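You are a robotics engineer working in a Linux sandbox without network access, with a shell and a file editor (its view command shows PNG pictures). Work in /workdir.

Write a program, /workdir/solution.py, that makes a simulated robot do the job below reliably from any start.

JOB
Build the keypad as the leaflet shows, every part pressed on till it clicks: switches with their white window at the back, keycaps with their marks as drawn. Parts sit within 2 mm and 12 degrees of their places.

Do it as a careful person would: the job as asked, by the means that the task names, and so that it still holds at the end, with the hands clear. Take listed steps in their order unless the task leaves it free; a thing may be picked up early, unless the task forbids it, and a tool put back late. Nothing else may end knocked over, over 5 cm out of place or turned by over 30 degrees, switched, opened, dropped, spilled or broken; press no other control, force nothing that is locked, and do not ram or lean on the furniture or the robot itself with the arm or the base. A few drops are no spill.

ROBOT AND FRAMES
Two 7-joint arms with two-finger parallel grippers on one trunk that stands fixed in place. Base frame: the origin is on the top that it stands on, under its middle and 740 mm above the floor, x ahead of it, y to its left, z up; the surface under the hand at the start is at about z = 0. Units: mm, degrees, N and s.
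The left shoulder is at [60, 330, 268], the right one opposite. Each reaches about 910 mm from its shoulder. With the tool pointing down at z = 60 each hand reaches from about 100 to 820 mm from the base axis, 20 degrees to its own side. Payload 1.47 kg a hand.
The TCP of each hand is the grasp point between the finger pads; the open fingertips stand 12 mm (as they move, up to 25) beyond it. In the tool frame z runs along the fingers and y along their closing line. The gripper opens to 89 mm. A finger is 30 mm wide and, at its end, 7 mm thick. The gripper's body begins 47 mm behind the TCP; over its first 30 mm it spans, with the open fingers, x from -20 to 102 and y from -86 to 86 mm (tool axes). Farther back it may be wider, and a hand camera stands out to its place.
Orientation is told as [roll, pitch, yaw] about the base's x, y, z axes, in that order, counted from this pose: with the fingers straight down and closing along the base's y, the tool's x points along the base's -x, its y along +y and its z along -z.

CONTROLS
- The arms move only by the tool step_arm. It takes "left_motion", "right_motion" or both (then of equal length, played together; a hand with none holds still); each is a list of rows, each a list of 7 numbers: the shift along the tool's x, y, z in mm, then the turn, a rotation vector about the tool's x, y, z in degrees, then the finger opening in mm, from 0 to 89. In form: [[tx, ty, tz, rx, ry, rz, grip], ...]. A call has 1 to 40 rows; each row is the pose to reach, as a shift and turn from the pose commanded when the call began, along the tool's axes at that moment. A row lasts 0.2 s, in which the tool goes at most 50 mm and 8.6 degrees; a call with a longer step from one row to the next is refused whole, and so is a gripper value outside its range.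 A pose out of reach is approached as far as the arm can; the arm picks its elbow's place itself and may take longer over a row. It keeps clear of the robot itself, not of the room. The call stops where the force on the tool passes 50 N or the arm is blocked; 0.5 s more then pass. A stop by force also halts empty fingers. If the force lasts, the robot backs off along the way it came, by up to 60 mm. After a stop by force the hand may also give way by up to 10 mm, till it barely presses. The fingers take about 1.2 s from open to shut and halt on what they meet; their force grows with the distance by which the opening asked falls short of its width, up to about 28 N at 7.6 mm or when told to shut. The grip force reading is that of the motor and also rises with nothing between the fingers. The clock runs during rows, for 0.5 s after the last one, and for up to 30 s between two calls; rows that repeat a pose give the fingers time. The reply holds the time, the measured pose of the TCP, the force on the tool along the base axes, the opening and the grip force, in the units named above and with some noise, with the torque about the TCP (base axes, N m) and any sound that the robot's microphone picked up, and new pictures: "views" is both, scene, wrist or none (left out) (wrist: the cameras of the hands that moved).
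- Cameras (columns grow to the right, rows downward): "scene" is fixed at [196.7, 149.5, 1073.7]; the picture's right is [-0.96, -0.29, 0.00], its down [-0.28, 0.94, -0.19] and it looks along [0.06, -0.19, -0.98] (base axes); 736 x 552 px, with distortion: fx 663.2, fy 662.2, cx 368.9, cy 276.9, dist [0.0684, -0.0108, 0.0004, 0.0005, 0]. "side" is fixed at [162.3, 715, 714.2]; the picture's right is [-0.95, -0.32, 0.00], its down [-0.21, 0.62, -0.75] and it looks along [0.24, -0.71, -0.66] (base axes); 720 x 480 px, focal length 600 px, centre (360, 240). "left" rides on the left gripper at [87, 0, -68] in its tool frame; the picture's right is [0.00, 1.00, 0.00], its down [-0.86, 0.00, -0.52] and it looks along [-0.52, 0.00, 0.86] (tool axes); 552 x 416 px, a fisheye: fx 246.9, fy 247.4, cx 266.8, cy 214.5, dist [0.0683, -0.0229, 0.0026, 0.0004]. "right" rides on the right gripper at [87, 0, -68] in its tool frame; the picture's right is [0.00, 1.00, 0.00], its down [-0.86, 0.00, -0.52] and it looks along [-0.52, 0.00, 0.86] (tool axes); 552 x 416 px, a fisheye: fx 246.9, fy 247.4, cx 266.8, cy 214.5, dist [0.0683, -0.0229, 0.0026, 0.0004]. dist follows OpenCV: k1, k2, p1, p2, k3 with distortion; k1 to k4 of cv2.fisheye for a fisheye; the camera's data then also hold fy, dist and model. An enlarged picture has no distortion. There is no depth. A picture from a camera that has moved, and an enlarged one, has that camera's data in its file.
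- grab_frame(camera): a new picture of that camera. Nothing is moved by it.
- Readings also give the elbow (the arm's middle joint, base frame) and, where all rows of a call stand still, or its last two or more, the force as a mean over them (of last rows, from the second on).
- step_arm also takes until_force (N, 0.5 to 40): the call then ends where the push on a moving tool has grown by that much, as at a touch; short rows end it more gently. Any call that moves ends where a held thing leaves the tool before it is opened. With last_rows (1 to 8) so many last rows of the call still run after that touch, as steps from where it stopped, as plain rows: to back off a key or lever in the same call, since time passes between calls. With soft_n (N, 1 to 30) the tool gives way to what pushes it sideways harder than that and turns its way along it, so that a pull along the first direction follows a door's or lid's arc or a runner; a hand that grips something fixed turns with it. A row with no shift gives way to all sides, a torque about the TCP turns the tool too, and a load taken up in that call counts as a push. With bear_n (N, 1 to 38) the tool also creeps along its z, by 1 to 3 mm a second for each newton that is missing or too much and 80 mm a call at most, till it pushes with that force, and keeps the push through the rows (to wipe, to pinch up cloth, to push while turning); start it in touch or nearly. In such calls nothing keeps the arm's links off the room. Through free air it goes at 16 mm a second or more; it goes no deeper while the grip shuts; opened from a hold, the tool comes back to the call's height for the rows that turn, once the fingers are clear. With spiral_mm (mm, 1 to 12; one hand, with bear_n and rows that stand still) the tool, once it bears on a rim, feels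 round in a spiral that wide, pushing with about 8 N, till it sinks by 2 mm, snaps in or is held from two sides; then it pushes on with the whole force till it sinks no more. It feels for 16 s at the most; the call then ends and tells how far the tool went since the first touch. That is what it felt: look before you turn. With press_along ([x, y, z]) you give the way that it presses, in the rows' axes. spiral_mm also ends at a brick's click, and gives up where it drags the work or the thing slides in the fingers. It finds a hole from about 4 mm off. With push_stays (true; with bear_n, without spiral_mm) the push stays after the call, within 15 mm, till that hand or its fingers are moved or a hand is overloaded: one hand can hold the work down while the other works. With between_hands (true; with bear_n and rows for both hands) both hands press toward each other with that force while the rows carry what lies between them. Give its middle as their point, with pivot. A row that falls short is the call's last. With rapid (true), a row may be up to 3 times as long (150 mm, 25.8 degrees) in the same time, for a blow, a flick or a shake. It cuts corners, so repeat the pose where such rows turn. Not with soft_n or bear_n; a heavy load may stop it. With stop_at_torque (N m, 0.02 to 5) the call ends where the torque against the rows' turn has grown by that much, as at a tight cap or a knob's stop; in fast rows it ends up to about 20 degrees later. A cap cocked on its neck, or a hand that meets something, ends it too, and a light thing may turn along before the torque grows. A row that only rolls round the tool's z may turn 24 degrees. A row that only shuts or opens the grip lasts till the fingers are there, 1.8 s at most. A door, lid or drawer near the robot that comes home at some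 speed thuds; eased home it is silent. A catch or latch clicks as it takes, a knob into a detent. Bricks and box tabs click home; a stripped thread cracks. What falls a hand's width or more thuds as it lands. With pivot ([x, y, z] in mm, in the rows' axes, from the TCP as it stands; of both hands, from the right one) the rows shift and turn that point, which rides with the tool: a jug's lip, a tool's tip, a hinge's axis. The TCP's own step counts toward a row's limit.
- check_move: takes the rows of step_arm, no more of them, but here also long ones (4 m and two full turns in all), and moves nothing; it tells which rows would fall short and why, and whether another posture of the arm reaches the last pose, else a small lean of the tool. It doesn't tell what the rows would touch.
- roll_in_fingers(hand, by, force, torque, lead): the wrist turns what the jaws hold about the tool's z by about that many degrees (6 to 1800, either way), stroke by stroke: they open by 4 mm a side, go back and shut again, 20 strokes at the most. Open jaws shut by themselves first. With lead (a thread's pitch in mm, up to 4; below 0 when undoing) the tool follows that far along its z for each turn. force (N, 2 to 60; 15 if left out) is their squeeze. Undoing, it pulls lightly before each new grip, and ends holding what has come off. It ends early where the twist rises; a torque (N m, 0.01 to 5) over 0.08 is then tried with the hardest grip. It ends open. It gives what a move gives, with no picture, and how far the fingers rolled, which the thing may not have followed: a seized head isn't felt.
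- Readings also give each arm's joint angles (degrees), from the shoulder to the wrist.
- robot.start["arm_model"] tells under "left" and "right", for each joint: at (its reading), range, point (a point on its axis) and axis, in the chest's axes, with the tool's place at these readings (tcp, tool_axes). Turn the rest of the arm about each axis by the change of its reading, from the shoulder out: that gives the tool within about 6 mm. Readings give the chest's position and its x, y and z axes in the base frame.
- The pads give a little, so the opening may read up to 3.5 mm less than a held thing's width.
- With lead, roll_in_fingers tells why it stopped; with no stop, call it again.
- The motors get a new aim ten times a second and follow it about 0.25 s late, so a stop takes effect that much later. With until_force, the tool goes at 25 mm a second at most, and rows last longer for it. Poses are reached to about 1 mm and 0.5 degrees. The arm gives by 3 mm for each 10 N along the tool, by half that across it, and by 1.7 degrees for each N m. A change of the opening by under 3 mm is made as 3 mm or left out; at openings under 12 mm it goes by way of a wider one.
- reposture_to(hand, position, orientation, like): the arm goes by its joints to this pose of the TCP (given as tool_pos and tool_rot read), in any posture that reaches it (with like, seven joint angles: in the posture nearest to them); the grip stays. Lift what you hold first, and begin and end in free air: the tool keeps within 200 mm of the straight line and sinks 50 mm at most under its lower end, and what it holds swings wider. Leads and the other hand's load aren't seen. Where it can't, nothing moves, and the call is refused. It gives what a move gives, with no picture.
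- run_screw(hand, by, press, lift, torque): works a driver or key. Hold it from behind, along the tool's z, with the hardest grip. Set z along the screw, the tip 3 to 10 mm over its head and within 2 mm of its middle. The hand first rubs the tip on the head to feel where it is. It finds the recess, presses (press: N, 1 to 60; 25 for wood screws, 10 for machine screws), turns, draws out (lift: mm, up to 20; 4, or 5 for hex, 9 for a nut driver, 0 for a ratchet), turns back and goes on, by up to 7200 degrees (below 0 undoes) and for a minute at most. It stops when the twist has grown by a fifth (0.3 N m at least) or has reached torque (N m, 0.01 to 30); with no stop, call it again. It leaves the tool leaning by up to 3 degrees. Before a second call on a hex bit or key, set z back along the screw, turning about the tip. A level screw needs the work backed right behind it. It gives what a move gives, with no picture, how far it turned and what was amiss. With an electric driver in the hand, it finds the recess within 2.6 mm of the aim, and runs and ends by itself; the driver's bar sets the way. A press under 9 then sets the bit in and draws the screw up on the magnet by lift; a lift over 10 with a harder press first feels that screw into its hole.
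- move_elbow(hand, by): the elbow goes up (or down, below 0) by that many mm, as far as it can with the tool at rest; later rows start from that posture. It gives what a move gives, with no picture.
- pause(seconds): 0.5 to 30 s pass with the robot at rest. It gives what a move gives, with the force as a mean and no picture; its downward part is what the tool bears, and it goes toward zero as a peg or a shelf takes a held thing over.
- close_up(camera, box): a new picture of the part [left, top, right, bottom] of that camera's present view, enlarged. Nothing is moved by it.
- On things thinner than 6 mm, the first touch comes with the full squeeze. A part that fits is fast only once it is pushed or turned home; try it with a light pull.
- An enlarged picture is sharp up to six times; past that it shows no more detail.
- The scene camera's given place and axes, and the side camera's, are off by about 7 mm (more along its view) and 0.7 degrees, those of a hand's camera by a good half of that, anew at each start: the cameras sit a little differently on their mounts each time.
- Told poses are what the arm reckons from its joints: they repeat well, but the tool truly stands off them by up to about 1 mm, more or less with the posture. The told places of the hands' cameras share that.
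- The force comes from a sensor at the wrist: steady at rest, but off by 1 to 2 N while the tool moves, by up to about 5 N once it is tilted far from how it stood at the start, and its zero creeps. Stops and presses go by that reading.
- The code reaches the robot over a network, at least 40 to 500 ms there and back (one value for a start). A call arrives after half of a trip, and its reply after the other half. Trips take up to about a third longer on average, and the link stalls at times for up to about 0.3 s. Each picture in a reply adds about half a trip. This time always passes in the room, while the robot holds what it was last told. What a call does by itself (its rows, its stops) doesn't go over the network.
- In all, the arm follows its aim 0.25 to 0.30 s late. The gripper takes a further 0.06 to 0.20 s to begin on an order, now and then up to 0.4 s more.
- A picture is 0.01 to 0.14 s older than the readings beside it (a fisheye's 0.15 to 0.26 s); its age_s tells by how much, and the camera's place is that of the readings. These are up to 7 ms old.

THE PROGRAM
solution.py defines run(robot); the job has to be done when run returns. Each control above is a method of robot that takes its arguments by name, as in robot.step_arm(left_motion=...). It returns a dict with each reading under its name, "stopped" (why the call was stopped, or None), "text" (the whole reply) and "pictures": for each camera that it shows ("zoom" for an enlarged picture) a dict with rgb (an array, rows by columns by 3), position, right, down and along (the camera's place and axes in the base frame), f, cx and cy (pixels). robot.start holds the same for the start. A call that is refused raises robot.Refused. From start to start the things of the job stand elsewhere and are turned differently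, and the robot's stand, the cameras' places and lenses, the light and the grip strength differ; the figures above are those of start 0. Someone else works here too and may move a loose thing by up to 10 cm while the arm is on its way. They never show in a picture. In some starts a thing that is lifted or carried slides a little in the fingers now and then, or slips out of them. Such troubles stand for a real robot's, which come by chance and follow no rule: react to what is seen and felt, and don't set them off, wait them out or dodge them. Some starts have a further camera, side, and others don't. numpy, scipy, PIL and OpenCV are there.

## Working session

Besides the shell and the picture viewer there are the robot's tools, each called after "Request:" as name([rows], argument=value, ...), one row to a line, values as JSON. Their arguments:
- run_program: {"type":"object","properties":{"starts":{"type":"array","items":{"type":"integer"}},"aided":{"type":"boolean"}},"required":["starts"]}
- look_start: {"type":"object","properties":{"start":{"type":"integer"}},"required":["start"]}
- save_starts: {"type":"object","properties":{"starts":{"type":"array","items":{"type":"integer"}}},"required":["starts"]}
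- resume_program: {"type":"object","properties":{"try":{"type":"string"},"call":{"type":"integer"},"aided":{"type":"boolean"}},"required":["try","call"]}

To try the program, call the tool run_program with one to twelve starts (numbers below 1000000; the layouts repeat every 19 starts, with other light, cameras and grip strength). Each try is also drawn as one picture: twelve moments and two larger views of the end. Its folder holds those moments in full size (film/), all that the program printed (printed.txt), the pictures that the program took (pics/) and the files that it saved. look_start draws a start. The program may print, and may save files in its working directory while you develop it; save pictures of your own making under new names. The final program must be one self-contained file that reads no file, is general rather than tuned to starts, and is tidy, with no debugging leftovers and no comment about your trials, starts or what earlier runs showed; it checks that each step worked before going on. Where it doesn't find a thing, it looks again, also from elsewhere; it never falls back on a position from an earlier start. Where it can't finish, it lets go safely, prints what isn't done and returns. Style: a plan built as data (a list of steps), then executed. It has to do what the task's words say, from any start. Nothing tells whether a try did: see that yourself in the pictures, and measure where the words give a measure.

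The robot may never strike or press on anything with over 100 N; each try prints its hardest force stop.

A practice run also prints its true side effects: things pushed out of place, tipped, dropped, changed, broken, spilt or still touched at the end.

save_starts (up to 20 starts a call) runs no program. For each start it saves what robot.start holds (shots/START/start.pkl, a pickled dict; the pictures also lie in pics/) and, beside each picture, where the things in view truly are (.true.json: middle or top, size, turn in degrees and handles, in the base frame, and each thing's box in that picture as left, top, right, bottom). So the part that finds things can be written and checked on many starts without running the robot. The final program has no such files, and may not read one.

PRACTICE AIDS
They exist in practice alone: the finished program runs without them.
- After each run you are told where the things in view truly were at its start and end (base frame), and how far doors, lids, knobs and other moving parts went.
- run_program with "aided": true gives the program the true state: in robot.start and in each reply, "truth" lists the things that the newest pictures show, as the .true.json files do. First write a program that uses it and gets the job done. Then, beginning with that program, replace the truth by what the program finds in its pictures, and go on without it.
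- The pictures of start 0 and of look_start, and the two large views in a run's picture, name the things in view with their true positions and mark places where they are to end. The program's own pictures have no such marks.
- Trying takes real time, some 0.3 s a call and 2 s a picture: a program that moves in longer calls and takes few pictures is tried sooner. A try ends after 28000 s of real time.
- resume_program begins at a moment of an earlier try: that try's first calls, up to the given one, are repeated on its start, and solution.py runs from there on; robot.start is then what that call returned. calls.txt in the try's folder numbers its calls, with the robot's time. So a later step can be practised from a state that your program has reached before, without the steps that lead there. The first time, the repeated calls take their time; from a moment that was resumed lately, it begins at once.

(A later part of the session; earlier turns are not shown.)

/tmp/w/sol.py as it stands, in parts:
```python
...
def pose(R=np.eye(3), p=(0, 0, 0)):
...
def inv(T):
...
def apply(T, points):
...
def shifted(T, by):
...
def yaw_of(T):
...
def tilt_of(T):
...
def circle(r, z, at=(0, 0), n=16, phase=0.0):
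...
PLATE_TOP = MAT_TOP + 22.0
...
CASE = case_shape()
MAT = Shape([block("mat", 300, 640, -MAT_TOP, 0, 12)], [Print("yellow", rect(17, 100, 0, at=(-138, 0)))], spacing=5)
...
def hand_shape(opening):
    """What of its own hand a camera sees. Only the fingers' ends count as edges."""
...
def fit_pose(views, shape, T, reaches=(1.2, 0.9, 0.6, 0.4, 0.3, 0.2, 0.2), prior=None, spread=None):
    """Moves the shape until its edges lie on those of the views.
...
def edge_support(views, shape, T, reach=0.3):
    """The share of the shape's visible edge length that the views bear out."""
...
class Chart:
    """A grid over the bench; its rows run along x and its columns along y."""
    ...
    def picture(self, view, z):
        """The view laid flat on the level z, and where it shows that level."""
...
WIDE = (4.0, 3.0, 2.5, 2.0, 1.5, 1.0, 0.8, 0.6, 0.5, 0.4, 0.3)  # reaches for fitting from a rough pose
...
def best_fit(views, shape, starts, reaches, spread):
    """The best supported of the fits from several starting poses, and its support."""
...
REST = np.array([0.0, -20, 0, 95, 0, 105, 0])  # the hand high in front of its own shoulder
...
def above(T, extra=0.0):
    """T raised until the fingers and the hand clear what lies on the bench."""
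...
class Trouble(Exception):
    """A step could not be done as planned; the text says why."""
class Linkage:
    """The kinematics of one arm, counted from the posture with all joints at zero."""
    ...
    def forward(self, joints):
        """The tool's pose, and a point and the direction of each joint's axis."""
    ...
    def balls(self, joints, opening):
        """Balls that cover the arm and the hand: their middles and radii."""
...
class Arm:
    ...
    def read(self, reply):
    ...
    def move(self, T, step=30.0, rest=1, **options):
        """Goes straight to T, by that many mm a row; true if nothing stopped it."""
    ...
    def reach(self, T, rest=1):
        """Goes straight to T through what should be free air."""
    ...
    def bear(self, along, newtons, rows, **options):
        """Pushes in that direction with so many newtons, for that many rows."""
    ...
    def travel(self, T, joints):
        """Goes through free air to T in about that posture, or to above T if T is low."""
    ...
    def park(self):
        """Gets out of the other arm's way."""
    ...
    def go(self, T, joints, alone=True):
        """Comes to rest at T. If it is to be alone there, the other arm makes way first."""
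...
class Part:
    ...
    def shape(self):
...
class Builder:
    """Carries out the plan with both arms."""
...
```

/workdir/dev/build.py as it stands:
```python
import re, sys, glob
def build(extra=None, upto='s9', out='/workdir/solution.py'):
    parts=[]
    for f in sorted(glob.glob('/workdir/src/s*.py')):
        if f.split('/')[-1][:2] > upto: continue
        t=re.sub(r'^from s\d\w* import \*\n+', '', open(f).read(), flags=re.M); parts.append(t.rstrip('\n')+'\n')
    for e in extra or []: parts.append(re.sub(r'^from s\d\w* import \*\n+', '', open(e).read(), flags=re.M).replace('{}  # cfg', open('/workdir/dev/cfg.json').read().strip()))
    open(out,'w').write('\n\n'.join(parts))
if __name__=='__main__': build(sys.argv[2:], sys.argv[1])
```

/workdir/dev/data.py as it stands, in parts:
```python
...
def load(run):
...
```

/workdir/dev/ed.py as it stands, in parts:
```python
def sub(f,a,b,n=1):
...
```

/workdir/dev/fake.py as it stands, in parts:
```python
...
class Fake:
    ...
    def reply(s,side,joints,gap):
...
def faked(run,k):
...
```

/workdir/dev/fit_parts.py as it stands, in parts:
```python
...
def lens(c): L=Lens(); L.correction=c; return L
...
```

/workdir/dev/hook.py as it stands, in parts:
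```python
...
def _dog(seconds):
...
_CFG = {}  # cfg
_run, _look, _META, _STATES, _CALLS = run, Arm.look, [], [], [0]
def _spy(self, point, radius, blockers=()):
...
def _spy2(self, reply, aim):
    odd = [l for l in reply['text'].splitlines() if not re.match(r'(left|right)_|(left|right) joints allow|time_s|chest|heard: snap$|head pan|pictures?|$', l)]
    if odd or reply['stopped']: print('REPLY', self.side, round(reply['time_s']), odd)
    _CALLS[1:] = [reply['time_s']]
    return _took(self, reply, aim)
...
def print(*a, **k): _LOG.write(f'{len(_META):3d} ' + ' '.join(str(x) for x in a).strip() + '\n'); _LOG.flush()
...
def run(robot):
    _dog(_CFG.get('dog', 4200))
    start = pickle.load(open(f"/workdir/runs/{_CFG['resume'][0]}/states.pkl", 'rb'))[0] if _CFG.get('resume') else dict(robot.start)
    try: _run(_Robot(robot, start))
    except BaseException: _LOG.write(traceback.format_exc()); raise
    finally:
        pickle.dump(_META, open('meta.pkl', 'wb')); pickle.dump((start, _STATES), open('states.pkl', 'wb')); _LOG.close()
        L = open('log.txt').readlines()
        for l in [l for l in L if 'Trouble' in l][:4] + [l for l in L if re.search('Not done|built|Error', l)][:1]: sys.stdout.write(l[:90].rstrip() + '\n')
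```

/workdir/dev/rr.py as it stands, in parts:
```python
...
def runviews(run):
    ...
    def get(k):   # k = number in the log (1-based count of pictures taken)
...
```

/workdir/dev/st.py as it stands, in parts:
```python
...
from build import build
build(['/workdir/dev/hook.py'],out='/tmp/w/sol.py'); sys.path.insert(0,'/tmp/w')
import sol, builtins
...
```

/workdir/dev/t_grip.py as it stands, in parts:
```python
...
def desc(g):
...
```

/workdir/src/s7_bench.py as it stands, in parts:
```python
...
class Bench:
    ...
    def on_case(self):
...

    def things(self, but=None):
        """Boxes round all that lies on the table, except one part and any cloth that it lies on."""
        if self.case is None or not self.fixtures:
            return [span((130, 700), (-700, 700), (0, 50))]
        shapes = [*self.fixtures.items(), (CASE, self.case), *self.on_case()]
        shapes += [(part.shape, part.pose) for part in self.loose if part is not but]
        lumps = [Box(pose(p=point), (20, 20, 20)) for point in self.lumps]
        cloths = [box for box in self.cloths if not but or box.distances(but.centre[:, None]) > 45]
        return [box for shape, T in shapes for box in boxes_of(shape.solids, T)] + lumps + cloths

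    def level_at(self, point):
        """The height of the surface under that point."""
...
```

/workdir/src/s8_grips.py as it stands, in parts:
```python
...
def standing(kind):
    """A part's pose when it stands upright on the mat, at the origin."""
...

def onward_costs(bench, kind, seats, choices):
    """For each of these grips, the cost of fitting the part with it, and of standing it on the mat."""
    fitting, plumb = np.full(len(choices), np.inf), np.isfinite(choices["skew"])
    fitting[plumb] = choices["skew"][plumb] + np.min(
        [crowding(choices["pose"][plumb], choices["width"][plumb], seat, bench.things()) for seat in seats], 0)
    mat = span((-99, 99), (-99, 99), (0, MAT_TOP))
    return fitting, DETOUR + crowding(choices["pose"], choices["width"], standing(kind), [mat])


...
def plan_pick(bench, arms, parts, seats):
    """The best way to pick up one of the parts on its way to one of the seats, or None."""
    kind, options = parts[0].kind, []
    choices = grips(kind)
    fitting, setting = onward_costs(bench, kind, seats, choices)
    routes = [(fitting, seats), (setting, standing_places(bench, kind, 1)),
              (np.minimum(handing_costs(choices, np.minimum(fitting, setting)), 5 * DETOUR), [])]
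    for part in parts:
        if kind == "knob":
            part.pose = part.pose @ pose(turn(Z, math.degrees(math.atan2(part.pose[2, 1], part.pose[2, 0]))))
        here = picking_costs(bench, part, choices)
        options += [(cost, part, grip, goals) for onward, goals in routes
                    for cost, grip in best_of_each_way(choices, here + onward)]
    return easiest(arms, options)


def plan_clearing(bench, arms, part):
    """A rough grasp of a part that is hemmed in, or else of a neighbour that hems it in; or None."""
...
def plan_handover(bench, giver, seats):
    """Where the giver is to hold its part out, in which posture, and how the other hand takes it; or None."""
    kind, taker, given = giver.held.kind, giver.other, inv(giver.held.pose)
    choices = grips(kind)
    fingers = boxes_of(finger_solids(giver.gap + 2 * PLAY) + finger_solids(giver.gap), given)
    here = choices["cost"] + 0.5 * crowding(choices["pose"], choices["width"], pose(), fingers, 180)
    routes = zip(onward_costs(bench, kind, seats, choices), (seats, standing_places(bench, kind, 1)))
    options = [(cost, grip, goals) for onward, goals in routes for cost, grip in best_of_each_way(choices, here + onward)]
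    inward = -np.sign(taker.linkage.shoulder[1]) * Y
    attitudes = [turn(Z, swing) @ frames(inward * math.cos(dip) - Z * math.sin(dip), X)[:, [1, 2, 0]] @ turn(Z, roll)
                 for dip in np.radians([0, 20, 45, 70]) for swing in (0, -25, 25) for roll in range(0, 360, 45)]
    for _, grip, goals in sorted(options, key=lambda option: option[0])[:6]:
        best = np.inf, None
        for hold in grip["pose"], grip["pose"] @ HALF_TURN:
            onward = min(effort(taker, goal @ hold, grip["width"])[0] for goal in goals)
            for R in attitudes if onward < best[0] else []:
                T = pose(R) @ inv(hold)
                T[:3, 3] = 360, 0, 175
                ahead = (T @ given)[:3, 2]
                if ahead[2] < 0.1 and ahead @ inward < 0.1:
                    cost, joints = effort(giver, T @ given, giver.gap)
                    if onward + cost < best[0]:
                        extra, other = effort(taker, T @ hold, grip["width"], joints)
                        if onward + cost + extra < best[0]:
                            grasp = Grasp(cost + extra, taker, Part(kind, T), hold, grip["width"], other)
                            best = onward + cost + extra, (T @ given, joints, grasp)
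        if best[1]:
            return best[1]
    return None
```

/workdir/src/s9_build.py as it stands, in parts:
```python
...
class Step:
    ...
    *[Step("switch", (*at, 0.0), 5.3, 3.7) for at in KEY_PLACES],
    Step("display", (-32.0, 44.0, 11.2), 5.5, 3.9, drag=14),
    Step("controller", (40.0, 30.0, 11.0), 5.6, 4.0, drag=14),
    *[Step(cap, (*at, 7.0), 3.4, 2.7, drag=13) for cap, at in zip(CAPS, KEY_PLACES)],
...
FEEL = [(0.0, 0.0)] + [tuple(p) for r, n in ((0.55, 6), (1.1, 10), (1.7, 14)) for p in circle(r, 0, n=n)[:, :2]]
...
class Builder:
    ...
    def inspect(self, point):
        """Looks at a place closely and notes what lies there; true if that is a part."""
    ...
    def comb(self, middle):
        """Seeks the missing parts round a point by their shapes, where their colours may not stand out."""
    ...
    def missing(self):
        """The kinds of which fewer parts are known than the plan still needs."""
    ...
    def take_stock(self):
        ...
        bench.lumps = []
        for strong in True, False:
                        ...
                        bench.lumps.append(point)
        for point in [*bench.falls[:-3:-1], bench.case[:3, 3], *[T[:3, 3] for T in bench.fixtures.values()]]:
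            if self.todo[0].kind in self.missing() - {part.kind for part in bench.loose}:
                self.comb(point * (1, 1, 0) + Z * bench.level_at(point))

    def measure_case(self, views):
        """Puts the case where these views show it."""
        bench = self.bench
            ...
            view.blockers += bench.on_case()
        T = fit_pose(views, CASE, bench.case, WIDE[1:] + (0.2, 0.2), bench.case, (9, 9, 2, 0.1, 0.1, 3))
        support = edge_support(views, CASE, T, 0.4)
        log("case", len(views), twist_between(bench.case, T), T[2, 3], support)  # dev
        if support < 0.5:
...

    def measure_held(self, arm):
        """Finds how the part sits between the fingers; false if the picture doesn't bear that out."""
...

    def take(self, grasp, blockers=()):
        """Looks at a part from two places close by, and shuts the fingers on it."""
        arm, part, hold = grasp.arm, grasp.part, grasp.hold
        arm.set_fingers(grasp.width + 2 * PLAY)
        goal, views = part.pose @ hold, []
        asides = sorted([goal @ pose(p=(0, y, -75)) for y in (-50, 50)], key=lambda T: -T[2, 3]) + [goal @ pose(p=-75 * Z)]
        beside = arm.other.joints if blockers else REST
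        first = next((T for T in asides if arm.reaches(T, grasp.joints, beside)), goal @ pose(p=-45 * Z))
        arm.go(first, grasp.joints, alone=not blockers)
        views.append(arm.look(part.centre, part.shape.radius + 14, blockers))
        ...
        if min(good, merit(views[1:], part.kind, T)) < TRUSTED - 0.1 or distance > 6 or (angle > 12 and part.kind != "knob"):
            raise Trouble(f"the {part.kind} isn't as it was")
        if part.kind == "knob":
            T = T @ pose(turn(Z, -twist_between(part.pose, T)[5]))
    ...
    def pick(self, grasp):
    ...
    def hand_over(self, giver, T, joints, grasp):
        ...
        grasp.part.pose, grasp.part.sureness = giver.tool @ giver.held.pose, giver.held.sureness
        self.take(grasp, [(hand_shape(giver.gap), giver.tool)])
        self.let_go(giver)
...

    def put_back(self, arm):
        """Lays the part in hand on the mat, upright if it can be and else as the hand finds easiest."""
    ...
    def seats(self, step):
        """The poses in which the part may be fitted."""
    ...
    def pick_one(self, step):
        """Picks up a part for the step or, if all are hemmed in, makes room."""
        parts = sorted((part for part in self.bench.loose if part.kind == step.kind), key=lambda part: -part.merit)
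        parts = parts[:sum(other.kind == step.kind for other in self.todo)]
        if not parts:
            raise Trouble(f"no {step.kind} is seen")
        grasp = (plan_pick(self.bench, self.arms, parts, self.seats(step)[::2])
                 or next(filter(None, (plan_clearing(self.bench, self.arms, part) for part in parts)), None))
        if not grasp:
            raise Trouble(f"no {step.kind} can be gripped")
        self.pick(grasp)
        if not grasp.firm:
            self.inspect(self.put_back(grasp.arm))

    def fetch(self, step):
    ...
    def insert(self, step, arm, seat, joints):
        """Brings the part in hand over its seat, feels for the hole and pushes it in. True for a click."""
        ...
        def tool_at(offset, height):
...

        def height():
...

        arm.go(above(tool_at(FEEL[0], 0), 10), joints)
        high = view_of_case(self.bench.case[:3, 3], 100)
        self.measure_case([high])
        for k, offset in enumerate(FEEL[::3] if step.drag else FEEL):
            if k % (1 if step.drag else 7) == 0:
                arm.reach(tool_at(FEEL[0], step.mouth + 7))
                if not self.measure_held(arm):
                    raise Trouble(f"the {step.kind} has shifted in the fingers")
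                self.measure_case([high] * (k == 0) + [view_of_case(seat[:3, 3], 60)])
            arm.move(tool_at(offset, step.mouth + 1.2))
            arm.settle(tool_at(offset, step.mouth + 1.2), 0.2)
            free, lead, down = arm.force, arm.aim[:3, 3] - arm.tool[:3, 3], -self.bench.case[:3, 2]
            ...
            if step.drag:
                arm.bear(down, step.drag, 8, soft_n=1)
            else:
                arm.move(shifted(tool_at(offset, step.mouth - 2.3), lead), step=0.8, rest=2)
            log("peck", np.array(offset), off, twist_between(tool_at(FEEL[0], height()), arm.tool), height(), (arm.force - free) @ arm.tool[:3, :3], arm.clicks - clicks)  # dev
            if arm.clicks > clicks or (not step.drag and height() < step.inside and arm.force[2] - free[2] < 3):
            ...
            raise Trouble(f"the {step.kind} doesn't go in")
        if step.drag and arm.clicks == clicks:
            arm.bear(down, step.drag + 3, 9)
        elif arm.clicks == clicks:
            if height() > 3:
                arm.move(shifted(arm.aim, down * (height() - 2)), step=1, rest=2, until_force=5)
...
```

```bash
cd /workdir; cp -r src bak/src_ctx7; cat dev/ed.py; cat > /tmp/e1.py <<'E'
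import sys; sys.path.insert(0,'/workdir/dev')
from ed import sub
f='/workdir/src/s9_build.py'
sub(f,'''        for point in [*bench.falls[:-3:-1], bench.case[:3, 3], *[T[:3, 3] for T in bench.fixtures.values()]]:
            if self.todo[0].kind in self.missing() - {part.kind for part in bench.loose}:
                self.comb(point * (1, 1, 0) + Z * bench.level_at(point))
''','''        under_falls = [bench.case[:3, 3], *bench.falls[:-3:-1]] if bench.falls else []
        for k, point in enumerate(under_falls + [T[:3, 3] for T in bench.fixtures.values()]):
            lacking = self.todo[0].kind in self.missing() - {part.kind for part in bench.loose}
            if lacking or (self.missing() and k < len(under_falls)):
                self.comb(point * (1, 1, 0) + Z * bench.level_at(point))
''')
sub(f,'''        T = fit_pose(views, CASE, bench.case, WIDE[1:] + (0.2, 0.2), bench.case, (9, 9, 2, 0.1, 0.1, 3))
        support = edge_support(views, CASE, T, 0.4)
''','''        starts = [bench.case @ pose(p=(x, y, 0)) for x, y in itertools.product((0, -2.5, 2.5), repeat=2)]
        T, support = best_fit(views, CASE, starts, WIDE[4:] + (0.2, 0.2), (9, 9, 2, 0.1, 0.1, 3))
''')
sub(f,'''    def take(self, grasp, blockers=()):
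        """Looks at a part from two places close by, and shuts the fingers on it."""
        arm, part, hold = grasp.arm, grasp.part, grasp.hold
''','''    def take(self, grasp, giver=None):
        """Looks at a part from two places close by, and shuts the fingers on it."""
        arm, part, hold = grasp.arm, grasp.part, grasp.hold
        blockers = [(hand_shape(giver.gap), giver.tool)] if giver else self.bench.screens()
''')
sub(f,"beside = arm.other.joints if blockers else REST","beside = giver.joints if giver else REST")
sub(f,"arm.go(first, grasp.joints, alone=not blockers)","arm.go(first, grasp.joints, alone=not giver)")
sub(f,'''            raise Trouble(f"the {part.kind} isn't as it was")
''','''            arm.dead_ends.append(goal)
            raise Trouble(f"the {part.kind} isn't as it was")
''')
sub(f,"self.take(grasp, [(hand_shape(giver.gap), giver.tool)])","self.take(grasp, giver)")
sub(f,'''        """Picks up a part for the step or, if all are hemmed in, makes room."""
        parts = sorted((part for part in self.bench.loose if part.kind == step.kind), key=lambda part: -part.merit)
        parts = parts[:sum(other.kind == step.kind for other in self.todo)]
        if not parts:
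            raise Trouble(f"no {step.kind} is seen")
        grasp = (plan_pick(self.bench, self.arms, parts, self.seats(step)[::2])
                 or next(filter(None, (plan_clearing(self.bench, self.arms, part) for part in parts)), None))
        if not grasp:
            raise Trouble(f"no {step.kind} can be gripped")
        self.pick(grasp)
        if not grasp.firm:
            self.inspect(self.put_back(grasp.arm))
''','''        """Picks up what has fallen on the case, else a part for the step; if that is hemmed in, makes room."""
        bench = self.bench
        parts = sorted((part for part in bench.loose if part.kind == step.kind), key=lambda part: -part.merit)
        parts = parts[:sum(other.kind == step.kind for other in self.todo)]
        fallen = [[part] for part in bench.loose if bench.level_at(part.centre) > PLATE_TOP - 3]
        for group in filter(None, fallen + [parts]):
            grasp = (plan_pick(bench, self.arms, group, self.seats(step)[::2])
                     or next(filter(None, (plan_clearing(bench, self.arms, part) for part in group)), None))
            if grasp:
                self.pick(grasp)
                if not grasp.firm:
                    self.inspect(self.put_back(grasp.arm))
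                return
        raise Trouble(f"no {step.kind} can be gripped" if parts else f"no {step.kind} is seen")
''')
sub(f,'''        arm.go(above(tool_at(FEEL[0], 0), 10), joints)
''','''        def sink_to(T):
            if not arm.move(T, step=5, until_force=5):
                raise Trouble(f"something is in the {step.kind}'s way")

        arm.go(above(tool_at(FEEL[0], 0), 10), joints)
''')
sub(f,'''        self.measure_case([high])
        for k, offset''','''        self.measure_case([high])
        arm.reach(tool_at(FEEL[0], 35), rest=0)
        for k, offset''')
sub(f,'''                arm.reach(tool_at(FEEL[0], step.mouth + 7))
                if not self.measure_held(arm):''','''                (arm.reach if k else sink_to)(tool_at(FEEL[0], step.mouth + 7))
                if not self.measure_held(arm):''')
sub(f,'''            arm.move(tool_at(offset, step.mouth + 1.2))
''','''            (arm.move if k else sink_to)(tool_at(offset, step.mouth + 1.2))
''')
sub(f,'''                arm.bear(down, step.drag, 8, soft_n=1)
''','''                arm.bear(down, step.drag, 8, soft_n=1)
                if arm.clicks == clicks and height() < step.mouth - 1.2:
                    arm.bear(down, step.drag + 3, 9)
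''')
sub(f,'''        if step.drag and arm.clicks == clicks:
            arm.bear(down, step.drag + 3, 9)
        elif arm.clicks == clicks:
''','''        if not step.drag and arm.clicks == clicks:
''')
sub(f,'''Step("display", (-32.0, 44.0, 11.2), 5.5, 3.9, drag=14)''','''Step("display", (-32.0, 44.0, 11.2), 5.5, 2.5, drag=14)''')
sub(f,'''Step("controller", (40.0, 30.0, 11.0), 5.6, 4.0, drag=14)''','''Step("controller", (40.0, 30.0, 11.0), 5.6, 2.8, drag=14)''')
f='/workdir/src/s7_bench.py'
sub(f,'''    def things(self, but=None):''','''    def screens(self):
        """What may hide a part, set a little low so as not to hide one that lies on it."""
        shapes = [*self.fixtures.items(), (CASE, self.case), *self.on_case()]
        return [(shape, shifted(T, -1.5 * Z)) for shape, T in shapes if shape is not MAT]

    def things(self, but=None):''')
f='/workdir/src/s8_grips.py'
sub(f,'''def onward_costs(bench, kind, seats, choices):
    """For each of these grips, the cost of fitting the part with it, and of standing it on the mat."""
''','''def onward_costs(bench, part, seats, choices):
    """For each of these grips, the cost of fitting the part with it, and of standing it on the mat."""
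''')
sub(f,"seat, bench.things()) for seat in seats], 0)","seat, bench.things(part)) for seat in seats], 0)")
sub(f,'''choices["width"], standing(kind), [mat])''','''choices["width"], standing(part.kind), [mat])''')
sub(f,"fitting, setting = onward_costs(bench, kind, seats, choices)","fitting, setting = onward_costs(bench, parts[0], seats, choices)")
sub(f,"zip(onward_costs(bench, kind, seats, choices),","zip(onward_costs(bench, giver.held, seats, choices),")
f='/workdir/dev/hook.py'
sub(f,"_run, _look, _META","_CFG = dict(_CFG, **_CFG.get(os.getcwd().split('start')[-1], {}))\n_run, _look, _META")
sub(f,"print('REPLY', self.side, round(reply['time_s']), odd)","print('REPLY', self.side, round(reply['time_s']), odd, reply[self.side + '_joint angles'] if 'blocked' in str(odd) else '')")
sub(f,"    _dog(_CFG.get('dog', 4200))\n","    _dog(_CFG.get('dog', 4200))\n    if _CFG.get('probe'): return exec(open('/workdir/dev/probe.py').read(), dict(globals(), robot=robot))\n")
sub(f,"    odd = [l for l in reply['text'].splitlines() if not re.match(r'(left|right)_|","    odd = [l for l in reply['text'].splitlines() if not re.match(r'stops so far|(left|right)_|")
E
python /tmp/e1.py; cd dev; python smoke.py | grep -v calibrated | tail -5; grep -n "STATE" ../runs/031_start15/log.txt | sed -n 4,10p
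```

```text
def sub(f,a,b,n=1):
    f='/workdir/src/'+f; t=open(f).read(); assert t.count(a)==1 or (n>1 and t.count(a)>=1),(f,t.count(a),a); open(f,'w').write(t.replace(a,b,n))
026_start6 [6, 4] [4, 3] [3, 3, 3, 3, 3, 3, 3, 3, 3, 3, 3, 3, 3, 3, 3, 3] 4
026_start16 [6, 4] [4, 4] [3, 3, 3, 3, 3, 3, 3, 3, 3, 3, 3, 3, 3, 3, 3, 3] 6
030_start18 [6, 4] [4, 4] [] 0
030_start15 [6, 4] [4, 4] [] 0
022_start0 [6, 4] [4, 3] [3, 3, 3, 3, 3, 3, 3, 3, 3, 3, 3, 3, 3, 3, 3, 3] 3
46: 76 STATE 3 pick_one call 262 t [449.1]
52: 79 STATE 4 insert call 275 t [466.9]
72: 84 STATE 5 pick_one call 301 t [502.8]
78: 87 STATE 6 insert call 314 t [524.8]
82: 88 STATE 7 take_stock call 318 t [535.5]
86:101 STATE 8 pick_one call 360 t [594.7]
94:107 STATE 9 pick_one call 392 t [651.7]Traceback (most recent call last):
  File "/tmp/e1.py", line 4, in <module>
    sub(f,'''        for point in [*bench.falls[:-3:-1], bench.case[:3, 3], *[T[:3, 3] for T in bench.fixtures.values()]]:
    ~~~^^^^^^^^^^^^^^^^^^^^^^^^^^^^^^^^^^^^^^^^^^^^^^^^^^^^^^^^^^^^^^^^^^^^^^^^^^^^^^^^^^^^^^^^^^^^^^^^^^^^^^^^^^^^^^^^^^^
                if self.todo[0].kind in self.missing() - {part.kind for part in bench.loose}:
                ^^^^^^^^^^^^^^^^^^^^^^^^^^^^^^^^^^^^^^^^^^^^^^^^^^^^^^^^^^^^^^^^^^^^^^^^^^^^^
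    ...<5 lines>...
                    self.comb(point * (1, 1, 0) + Z * bench.level_at(point))
                    ^^^^^^^^^^^^^^^^^^^^^^^^^^^^^^^^^^^^^^^^^^^^^^^^^^^^^^^^
    ''')
    ^^^^
  File "/workdir/dev/ed.py", line 2, in sub
    f='/workdir/src/'+f; t=open(f).read(); assert t.count(a)==1 or (n>1 and t.count(a)>=1),(f,t.count(a),a); open(f,'w').write(t.replace(a,b,n))
                           ~~~~^^^
FileNotFoundError: [Errno 2] No such file or directory: '/workdir/src//workdir/src/s9_build.py'
```

```bash
cd /workdir; sed -i "s#f='/workdir/src/'+f;#f=f if f[0]=='/' else '/workdir/src/'+f;#" dev/ed.py; python /tmp/e1.py; cd dev; python smoke.py | grep -v calibrated | tail -5; cat > t_x.py <<'E'
from fake import *
B,F=faked('031_start15',8); s=B.todo[0]
P=[p for p in B.bench.loose if B.bench.level_at(p.centre)>PLATE_TOP-3]
print([(p.kind,apply(inv(B.bench.case),p.centre).round(),round(tilt_of(p.pose))) for p in P]); print(desc(plan_pick(B.bench,B.arms,P,B.seats(s)[::2]))); print(desc(plan_clearing(B.bench,B.arms,P[0])))
E
python t_x.py
cat > probe.py <<'E'
S=robot.start
for k in 'right_joint angles','right_elbow','right_tool_pos','left_joint angles': sys.stdout.write(f"{k} {S.get(k)}\n")
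robot.grab_frame(camera='scene')
L=Linkage(pickle.load(open('/workdir/runs/031_start18/states.pkl','rb'))[0],'left')
e=np.array(S['right_elbow'],float)
robot.grab_frame(camera='left')
E
echo '{"18":{"probe":1},"9":{"resume":["031_start9",3],"steps":2},"15":{"resume":["031_start15",8],"steps":2}}' > cfg.json; cd ..; python dev/build.py s9 dev/hook.py
```

```text
026_start6 [6, 4] [4, 3] [3, 3, 3, 3, 3, 3, 3, 3, 3, 3, 3, 3, 3, 3, 3, 3] 4
026_start16 [6, 4] [4, 4] [3, 3, 3, 3, 3, 3, 3, 3, 3, 3, 3, 3, 3, 3, 3, 3] 5
030_start18 [6, 4] [4, 4] [] 0
030_start15 [6, 4] [4, 4] [] 0
022_start0 [6, 4] [4, 3] [3, 3, 3, 3, 3, 3, 3, 3, 3, 3, 3, 3, 3, 3, 3, 3] 3
[('switch', array([-6., 23.,  9.]), 74)]
r switch c13.4 w14.4 tip[-0.  -7.2  0.5] lean30 axx tool44 J3,5=-3,-8
r switch c0.6 w15.7 tip[-0.   5.6 -0.4] lean74 axx tool0 J3,5=4,-1
```

Request:
resume_program(try="031_start18", call=1316, aided=true)

```text
start 18: the program ran to its end; ended at 1857 s after 2 calls; force stops 0; side effects: none; picture: runs/032_start18/film.png
truly, at the start (base frame, mm): keypad case middle [305.0, 94.0, 26.0], turned 176.0 degrees; key switch middle [250.0, 393.0, 17.0], turned -94.0 degrees; key switch middle [285.0, 316.0, 19.0], turned 0.0 degrees; key switch middle [250.0, 190.0, 17.0], turned 69.0 degrees; key switch middle [388.0, 376.0, 16.0], turned -49.0 degrees; key switch middle [404.0, 326.0, 17.0], turned -57.0 degrees; key switch middle [408.0, 225.0, 17.0], turned 132.0 degrees; red keycap middle [358.0, -79.0, 13.0], turned 61.0 degrees; white keycap middle [247.0, 1.0, 13.0], turned 110.0 degrees; blue keycap middle [358.0, -215.0, 11.0], turned 46.0 degrees; yellow keycap middle [283.0, -187.0, 13.0], turned 29.0 degrees; grey keycap middle [320.0, -60.0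, 13.0], turned 149.0 degrees; green keycap middle [166.0, -125.0, 5.0], turned -134.0 degrees; knurled knob middle [472.0, 210.0, 16.0], turned 153.0 degrees; knurled knob middle [502.0, -116.0, 16.0], turned -130.0 degrees; controller module middle [490.0, 412.0, 14.0], turned -125.0 degrees
truly, at the end (base frame, mm): keypad case middle [306.0, 94.0, 26.0], turned 176.0 degrees; key switch middle [341.0, 132.0, 31.0], turned 176.0 degrees; key switch middle [360.0, 131.0, 31.0], turned 176.0 degrees; key switch middle [318.0, 91.0, 31.0], turned 176.0 degrees; key switch middle [322.0, 134.0, 31.0], turned 176.0 degrees; key switch middle [356.0, 88.0, 31.0], turned 176.0 degrees; key switch middle [337.0, 89.0, 31.0], turned 176.0 degrees; red keycap middle [356.0, 88.0, 42.0], turned 176.0 degrees; white keycap middle [337.0, 89.0, 42.0], turned 176.0 degrees; blue keycap middle [318.0, 91.0, 42.0], turned 176.0 degrees; yellow keycap middle [360.0, 131.0, 42.0], turned 176.0 degrees; grey keycap middle [341.0, 132.0, 42.0], turned 176.0 degrees; green keycap middle [243.0, 20.0, 13.0], turned -47.0 degrees; knurled knob middle [472.0, 210.0, 16.0], turned 153.0 degrees; knurled knob middle [502.0, -116.0, 16.0], turned -130.0 degrees; controller module middle [263.0, 67.0, 40.0], turned 176.0 degrees
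right_joint angles [14.7, -47.7, 11.7, 141.8, 18.4, 74.8, -15.4]
right_elbow [-119.0, -366.0, 503.0]
right_tool_pos [296.9, -146.7, 326.0]
left_joint angles [-0.1, -20.2, 0.0, 95.3, 0.0, 104.9, 0.2]
```

Request:
resume_program(try="031_start9", call=245, aided=true)

```text
start 9: the program ran to its end; ended at 1207 s after 622 calls; force stops 0; side effects: none; picture: runs/033_start9/film.png
truly, at the start (base frame, mm): keypad case middle [339.0, 5.0, 26.0], turned 20.0 degrees; key switch middle [234.0, 278.0, 17.0], turned 22.0 degrees; key switch middle [285.0, 215.0, 19.0], turned 0.0 degrees; key switch middle [187.0, 160.0, 9.0], turned 77.0 degrees; key switch middle [366.0, 313.0, 17.0], turned 49.0 degrees; key switch middle [355.0, 215.0, 19.0], turned 0.0 degrees; key switch middle [320.0, 116.0, 17.0], turned -16.0 degrees; red keycap middle [353.0, -174.0, 13.0], turned -81.0 degrees; white keycap middle [226.0, -113.0, 13.0], turned -109.0 degrees; blue keycap middle [376.0, -293.0, 13.0], turned 2.0 degrees; yellow keycap middle [266.0, -317.0, 10.0], turned 62.0 degrees; grey keycap middle [340.0, -140.0, 13.0], turned -90.0 degrees; green keycap middle [259.0, -253.0, 13.0], turned -85.0 degrees; knurled knob middle [471.0, 1.0, 16.0], turned 16.0 degrees; knurled knob middle [375.0, -213.0, 16.0], turned 66.0 degrees; controller module middle [312.0, 300.0, 14.0], turned -176.0 degrees
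truly, at the end (base frame, mm): keypad case middle [339.0, 5.0, 26.0], turned 20.0 degrees; key switch middle [263.0, -135.0, 16.0], turned 111.0 degrees; key switch middle [285.0, 215.0, 19.0], turned 0.0 degrees; key switch middle [378.0, -239.0, 16.0], turned 63.0 degrees; key switch middle [320.0, 10.0, 38.0], turned -21.0 degrees; key switch middle [291.0, -94.0, 16.0], turned 40.0 degrees; key switch middle [290.0, -10.0, 31.0], turned 20.0 degrees; red keycap middle [353.0, -174.0, 13.0], turned -81.0 degrees; white keycap middle [226.0, -113.0, 13.0], turned -109.0 degrees; blue keycap middle [376.0, -293.0, 13.0], turned 2.0 degrees; yellow keycap middle [266.0, -318.0, 10.0], turned 62.0 degrees; grey keycap middle [340.0, -140.0, 13.0], turned -90.0 degrees; green keycap middle [259.0, -253.0, 13.0], turned -85.0 degrees; knurled knob middle [471.0, 1.0, 16.0], turned 16.0 degrees; knurled knob middle [375.0, -213.0, 16.0], turned 66.0 degrees; controller module middle [312.0, 300.0, 14.0], turned -176.0 degrees
 22 Trouble: something is in the switch's way.
 40 Trouble: something is in the switch's way.
 55 Trouble: something is in the switch's way.
 70 Trouble: something is in the switch's way.
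160 Not done: the switch at -32, 2 mm from the case's middle.
```

Request:
resume_program(try="031_start15", call=360, aided=true)

```text
start 15: the program ran to its end; ended at 800 s after 150 calls; force stops 0; side effects: none; picture: runs/034_start15/film.png
truly, at the start (base frame, mm): keypad case middle [412.0, -132.0, 26.0], turned -81.0 degrees; key switch middle [246.0, 204.0, 17.0], turned -64.0 degrees; key switch middle [285.0, 115.0, 19.0], turned 0.0 degrees; key switch middle [194.0, 54.0, 9.0], turned -19.0 degrees; key switch middle [407.0, 156.0, 17.0], turned 87.0 degrees; key switch middle [355.0, 115.0, 19.0], turned 0.0 degrees; key switch middle [380.0, 23.0, 17.0], turned 99.0 degrees; red keycap middle [340.0, -295.0, 13.0], turned -90.0 degrees; white keycap middle [171.0, -200.0, 5.0], turned -11.0 degrees; blue keycap middle [311.0, -393.0, 13.0], turned 120.0 degrees; yellow keycap middle [252.0, -374.0, 13.0], turned -85.0 degrees; grey keycap middle [340.0, -240.0, 13.0], turned -90.0 degrees; green keycap middle [202.0, -313.0, 10.0], turned 11.0 degrees; knurled knob middle [504.0, 2.0, 16.0], turned -15.0 degrees; knurled knob middle [472.0, -370.0, 16.0], turned -121.0 degrees; controller module middle [466.0, 227.0, 14.0], turned -111.0 degrees
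truly, at the end (base frame, mm): keypad case middle [412.0, -132.0, 26.0], turned -81.0 degrees; key switch middle [363.0, -88.0, 31.0], turned -81.0 degrees; key switch middle [285.0, 115.0, 19.0], turned 0.0 degrees; key switch middle [412.0, -119.0, 31.0], turned -81.0 degrees; key switch middle [406.0, -81.0, 31.0], turned -81.0 degrees; key switch middle [355.0, 115.0, 19.0], turned 0.0 degrees; key switch middle [409.0, -100.0, 31.0], turned -80.0 degrees; red keycap middle [340.0, -295.0, 13.0], turned -90.0 degrees; white keycap middle [171.0, -200.0, 5.0], turned -11.0 degrees; blue keycap middle [311.0, -393.0, 13.0], turned 120.0 degrees; yellow keycap middle [252.0, -374.0, 13.0], turned -85.0 degrees; grey keycap middle [340.0, -240.0, 13.0], turned -90.0 degrees; green keycap middle [202.0, -313.0, 10.0], turned 9.0 degrees; knurled knob middle [504.0, 2.0, 16.0], turned -15.0 degrees; knurled knob middle [472.0, -370.0, 16.0], turned -121.0 degrees; controller module middle [466.0, 227.0, 14.0], turned -111.0 degrees
 22 The keypad is built.
```

```bash
cd /workdir; ls runs/032_start18/pics | tail -4; W=260 dev/lg 033_start9 'comb|inspect|Trouble|pick ' 0 70 | head -30; python - <<'E'
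import cv2,glob,numpy as np
F=sorted(glob.glob('/workdir/runs/032_start18/pics/*scene.png'))[-1]; a=cv2.imread(F)
G=sorted(glob.glob('/workdir/runs/032_start18/film/*.png')); print(G[-3:]); b=cv2.imread(G[-1]); print(b.shape)
b=cv2.resize(b,(int(b.shape[1]*552/b.shape[0]),552)); cv2.imwrite('/workdir/dev/v.png',np.hstack([a,b]))
E
```

```text
1384_scene.json
1384_scene.png
1385_left.json
1385_left.png
 10 pick right switch [319.64 116.15 16.96] 0.09 3.51 14.38 [0. 0. 1.53] [0. 0. -1.]
 18 pick right switch [187.18 160.29 9.33] 0.08 5.5 14.38 [4.5 0. 1.53] [0. 0. -1.]
 22 Trouble: something is in the switch's way.
 35 inspect 3 [369. -54. 13.] grey cap 0.71 0.0 [353.87 -54.06 4.16] 62.28 -167.82
 38 inspect 3 [495. -285. 13.] None 0.0 0.0
 40 Trouble: something is in the switch's way.
 53 inspect 3 [472.5 -72. 13.] None 0.0 0.0
 55 Trouble: something is in the switch's way.
 68 inspect 3 [424.5 -100.5 13.] None 0.0 0.0
 70 Trouble: something is in the switch's way.
['/workdir/runs/032_start18/film/09_1350s.png', '/workdir/runs/032_start18/film/10_1664s.png', '/workdir/runs/032_start18/film/11_1857s.png']
(400, 640, 3)
```

View /workdir/dev/v.png

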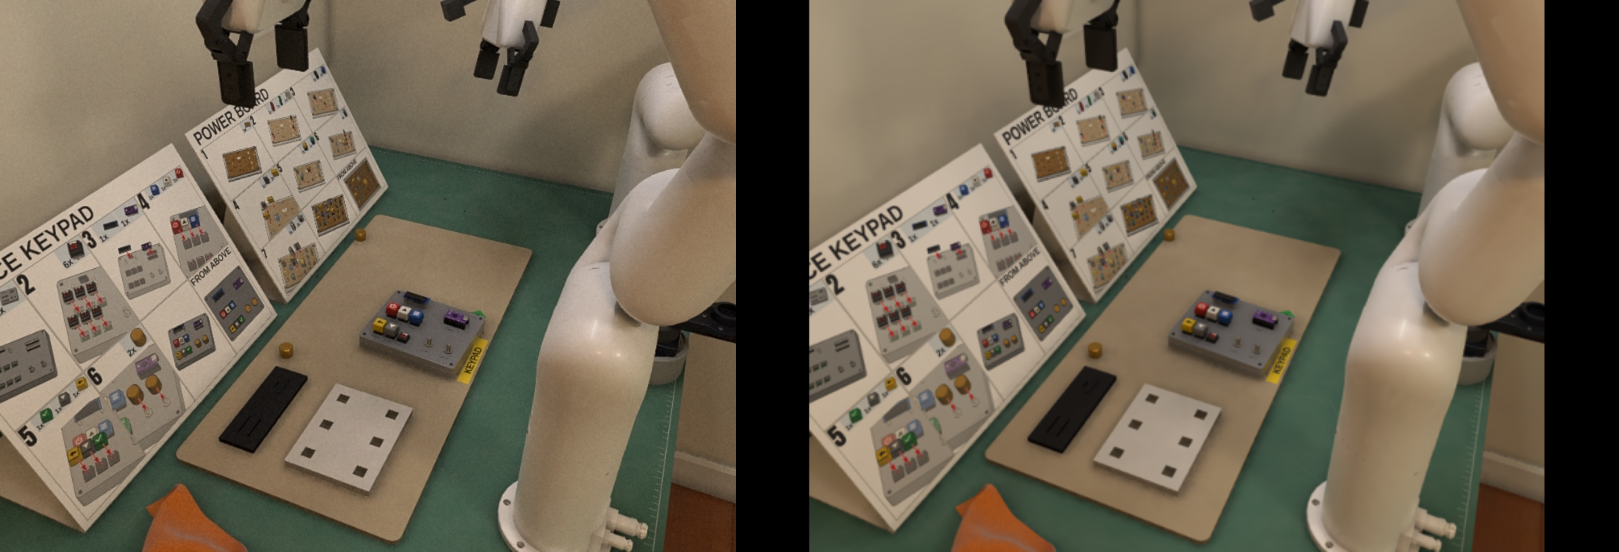

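```bash
cd /workdir/dev; cat > t_x.py <<'E'
from rr import *
ims=[]
for r in '031_start18','031_start9','031_start13','031_start6':
    run='/workdir/runs/'+r; M,get=runviews(run); S=pickle.load(open(run+'/states.pkl','rb'))[1]; b=S[1]['bench']
    C=Chart((-100,680),(-720,-200),1.5); tot=0;cnt=1e-3
    for k in range(1,11):
        v=get(k); v.lens.mount=[a for a,s in zip(S[1]['arms'],('left','right')) if s==v.meta['side']][0]['lens']['mount']
        if v.meta['side']=='right':
            im,sh=C.picture(v,0); tot=tot+im*sh[...,None]; cnt=cnt+sh[...,None]
    im=np.uint8(tot/cnt); c=int((b['right']+720)/1.5); im[::4,c]=(255,0,0); ims.append(im[::-1,::-1,::-1]); print(r,b['right'],yaw_of(b['fixtures'][0]),b['fixtures'][0][:2,3])
cv2.imwrite('/workdir/dev/v.png',np.hstack(ims))
E
python t_x.py
```

```text
031_start18 -484.5 0.05920029391799777 [360.16 110.23]
031_start9 -583.5 0.040828796244118754 [359.79  10.6 ]
031_start13 -634.5 0.15431784466081816 [360.51 -39.64]
031_start6 -585.0 -0.04872832183025492 [309.63  10.08]
```

View /workdir/dev/v.png

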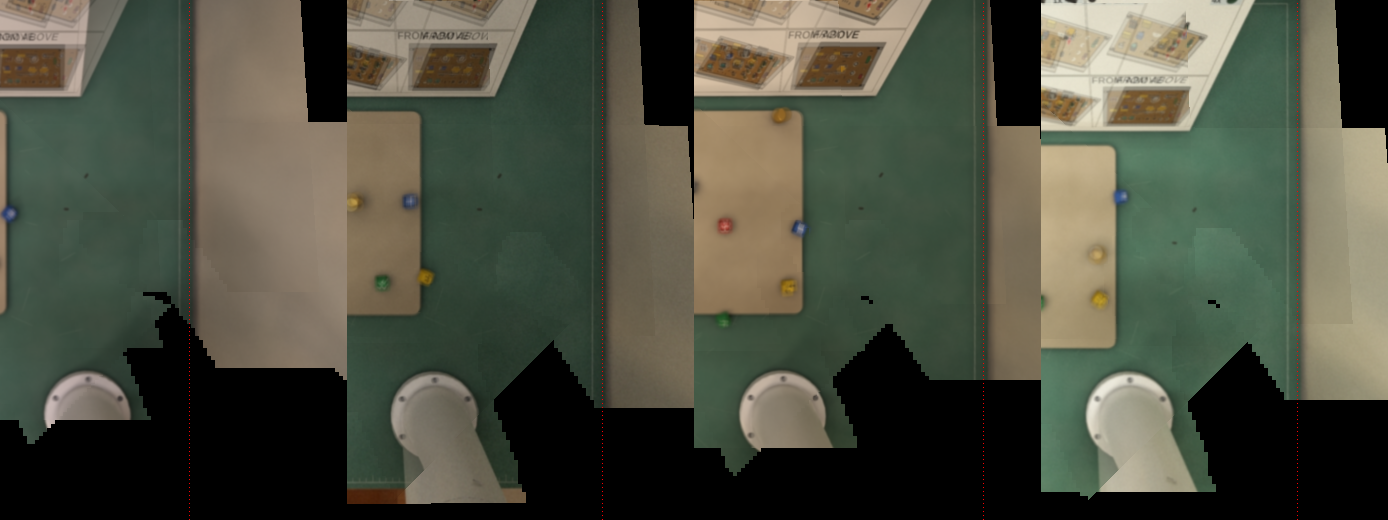

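```bash
cd /workdir/dev; ls ../shots | tr '\n' ' '; cat > t_elb.py <<'E'
from data import *
from s9_build import *
def proj(p,P):
    R=np.array([p['right'],p['down'],p['along']],float); q=(np.atleast_2d(P)-p['position'])@R.T
    K=np.array([[p['f'],0,p['cx']],[0,p.get('fy',p['f']),p['cy']],[0,0,1]],float); d=np.array(p.get('dist',[0]*5),float)
    return cv2.projectPoints(q.reshape(-1,1,3),np.zeros(3),np.zeros(3),K,d)[0].reshape(-1,2),q[:,2]
if __name__=='__main__':
  ims=[]
  for d in sorted(glob.glob('/workdir/shots/*')):
    S=pickle.load(open(d+'/start.pkl','rb')); pics=S.get('pictures',S)
    for cam in 'scene','side':
        if cam not in pics: continue
        p=pics[cam]
        for side in 'left','right':
            L=Linkage(S,side); j=np.array(S[side+'_joint angles']); m,r=L.balls(j,89); px,z=proj(p,m[:6])
            h,w=p['rgb'].shape[:2]
            if z[1]>100 and 40<px[1,0]<w-40 and 40<px[1,1]<h-40:
                im=np.ascontiguousarray(p['rgb'][...,::-1])
                for a,zz,rr in zip(px,z,r): cv2.circle(im,tuple(np.int32(a)),int(p['f']*rr/zz),(0,255,0),1)
                T,P,A=L.forward(j); a,_=proj(p,[P[3],P[3]+100*A[3]]); cv2.line(im,tuple(np.int32(a[0])),tuple(np.int32(a[1])),(0,0,255),1)
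                print(d[-3:],cam,side,z[1].round(),np.round(p['position'])); ims.append(cv2.resize(im,(600,450)))
  ims=ims[:6]; ims+=[ims[0]*0]*(6-len(ims)); cv2.imwrite('/workdir/dev/v.png',np.vstack([np.hstack(ims[:3]),np.hstack(ims[3:6])]))
E
python t_elb.py
```

```text
0 1 10 11 12 13 14 15 16 17 18 2 3 4 5 6 7 8 9 /10 side right 388.0 [-126. -387.  919.]
/12 side left 1078.0 [-148. 1571.  679.]
/12 side right 1874.0 [-148. 1571.  679.]
/15 side right 519.0 [  53.  -44. 1085.]
```

View /workdir/dev/v.png

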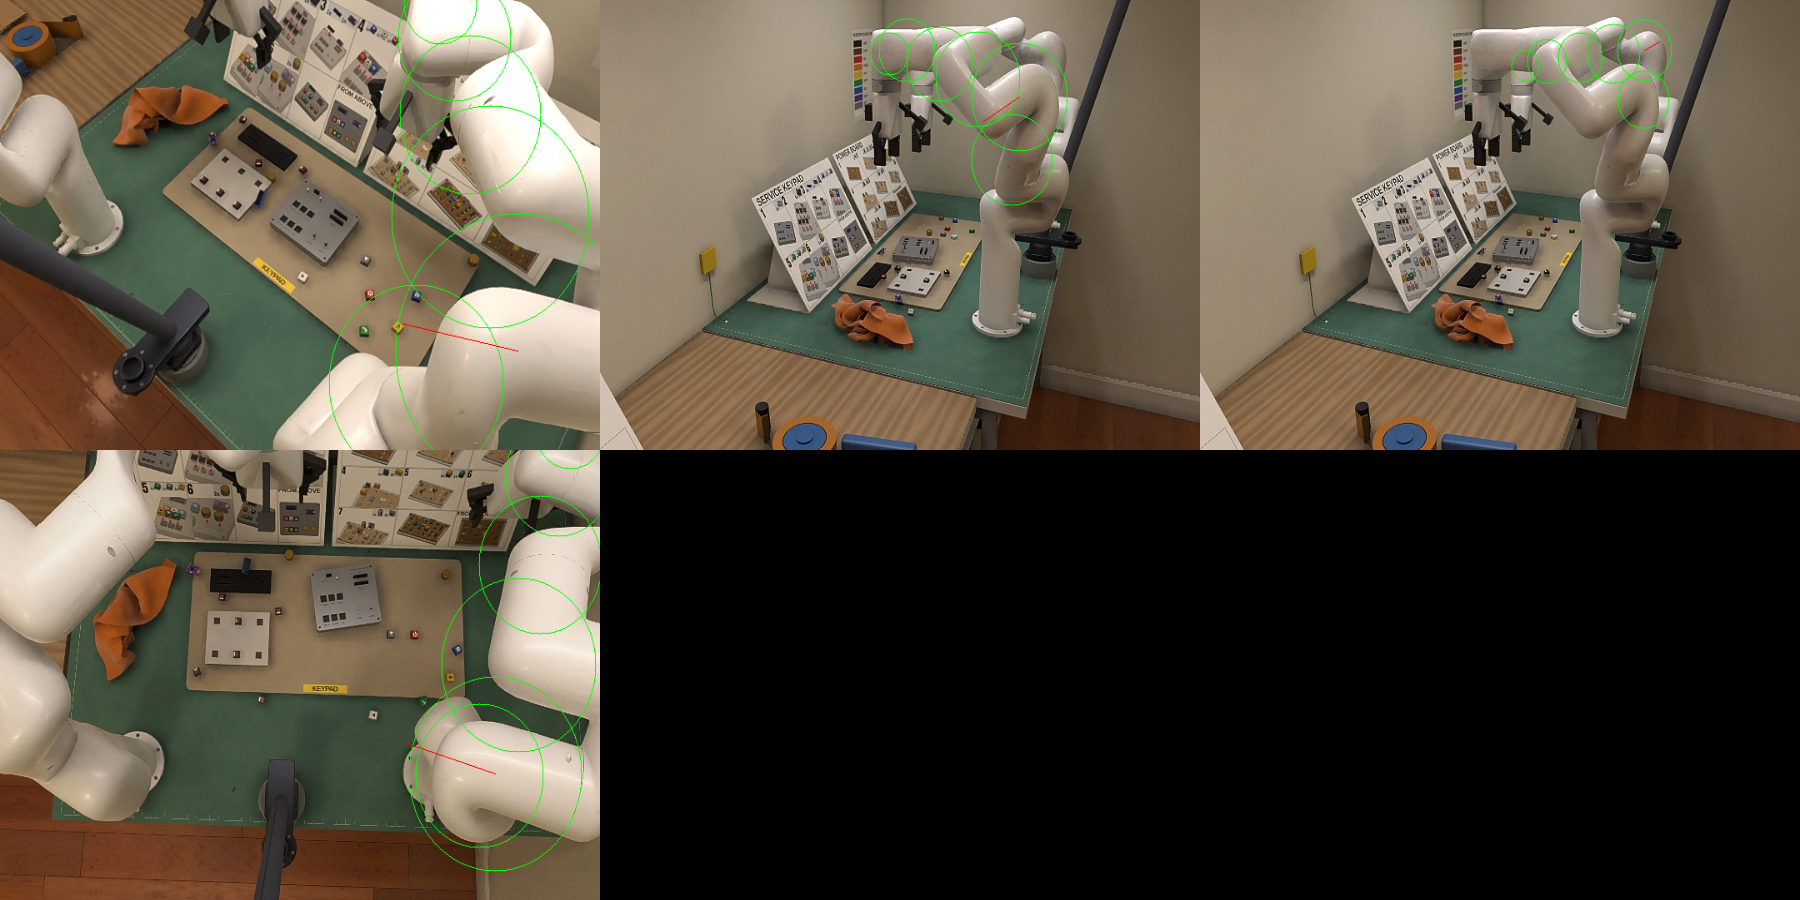

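```bash
cd /workdir/dev; cat > probe.py <<'E'
B=Builder(robot); l,r=B.arms; out=[]
B.bench.right=-700
def shot(a):
    for cam in 'side','scene':
        try: out.append((a.side,a.joints.copy(),robot.grab_frame(camera=cam)['pictures'][cam]))
        except Exception as e: sys.stdout.write(str(e)[:80]+'\n')
if '15' in os.getcwd()[-2:]:
    l.park()
    for j in [50,0,0,90,0,90,0],[50,0,0,90,80,60,0],[50,0,0,90,-80,60,0],[30,10,35,95,0,80,0],[75,10,-45,100,0,80,0],[55,25,0,100,0,75,0]:
        j=np.array(j,float)
        try: r.travel(r.linkage.forward(j)[0],j); shot(r)
        except Trouble as t: sys.stdout.write(str(t)+'\n')
else:
    r.park()
    for j in [0,0,0,90,0,90,0],[0,0,0,90,80,60,0],[0,0,0,90,-80,60,0],[40,-30,0,120,0,80,0]:
        j=np.array(j,float)
        try: l.travel(l.linkage.forward(j)[0],j); shot(l)
        except Trouble as t: sys.stdout.write(str(t)+'\n')
pickle.dump((dict(robot.start),out),open('probe.pkl','wb'))
E
echo '{"probe":1}' > cfg.json; cd ..; python dev/build.py s9 dev/hook.py
```

```text
(no output)
```

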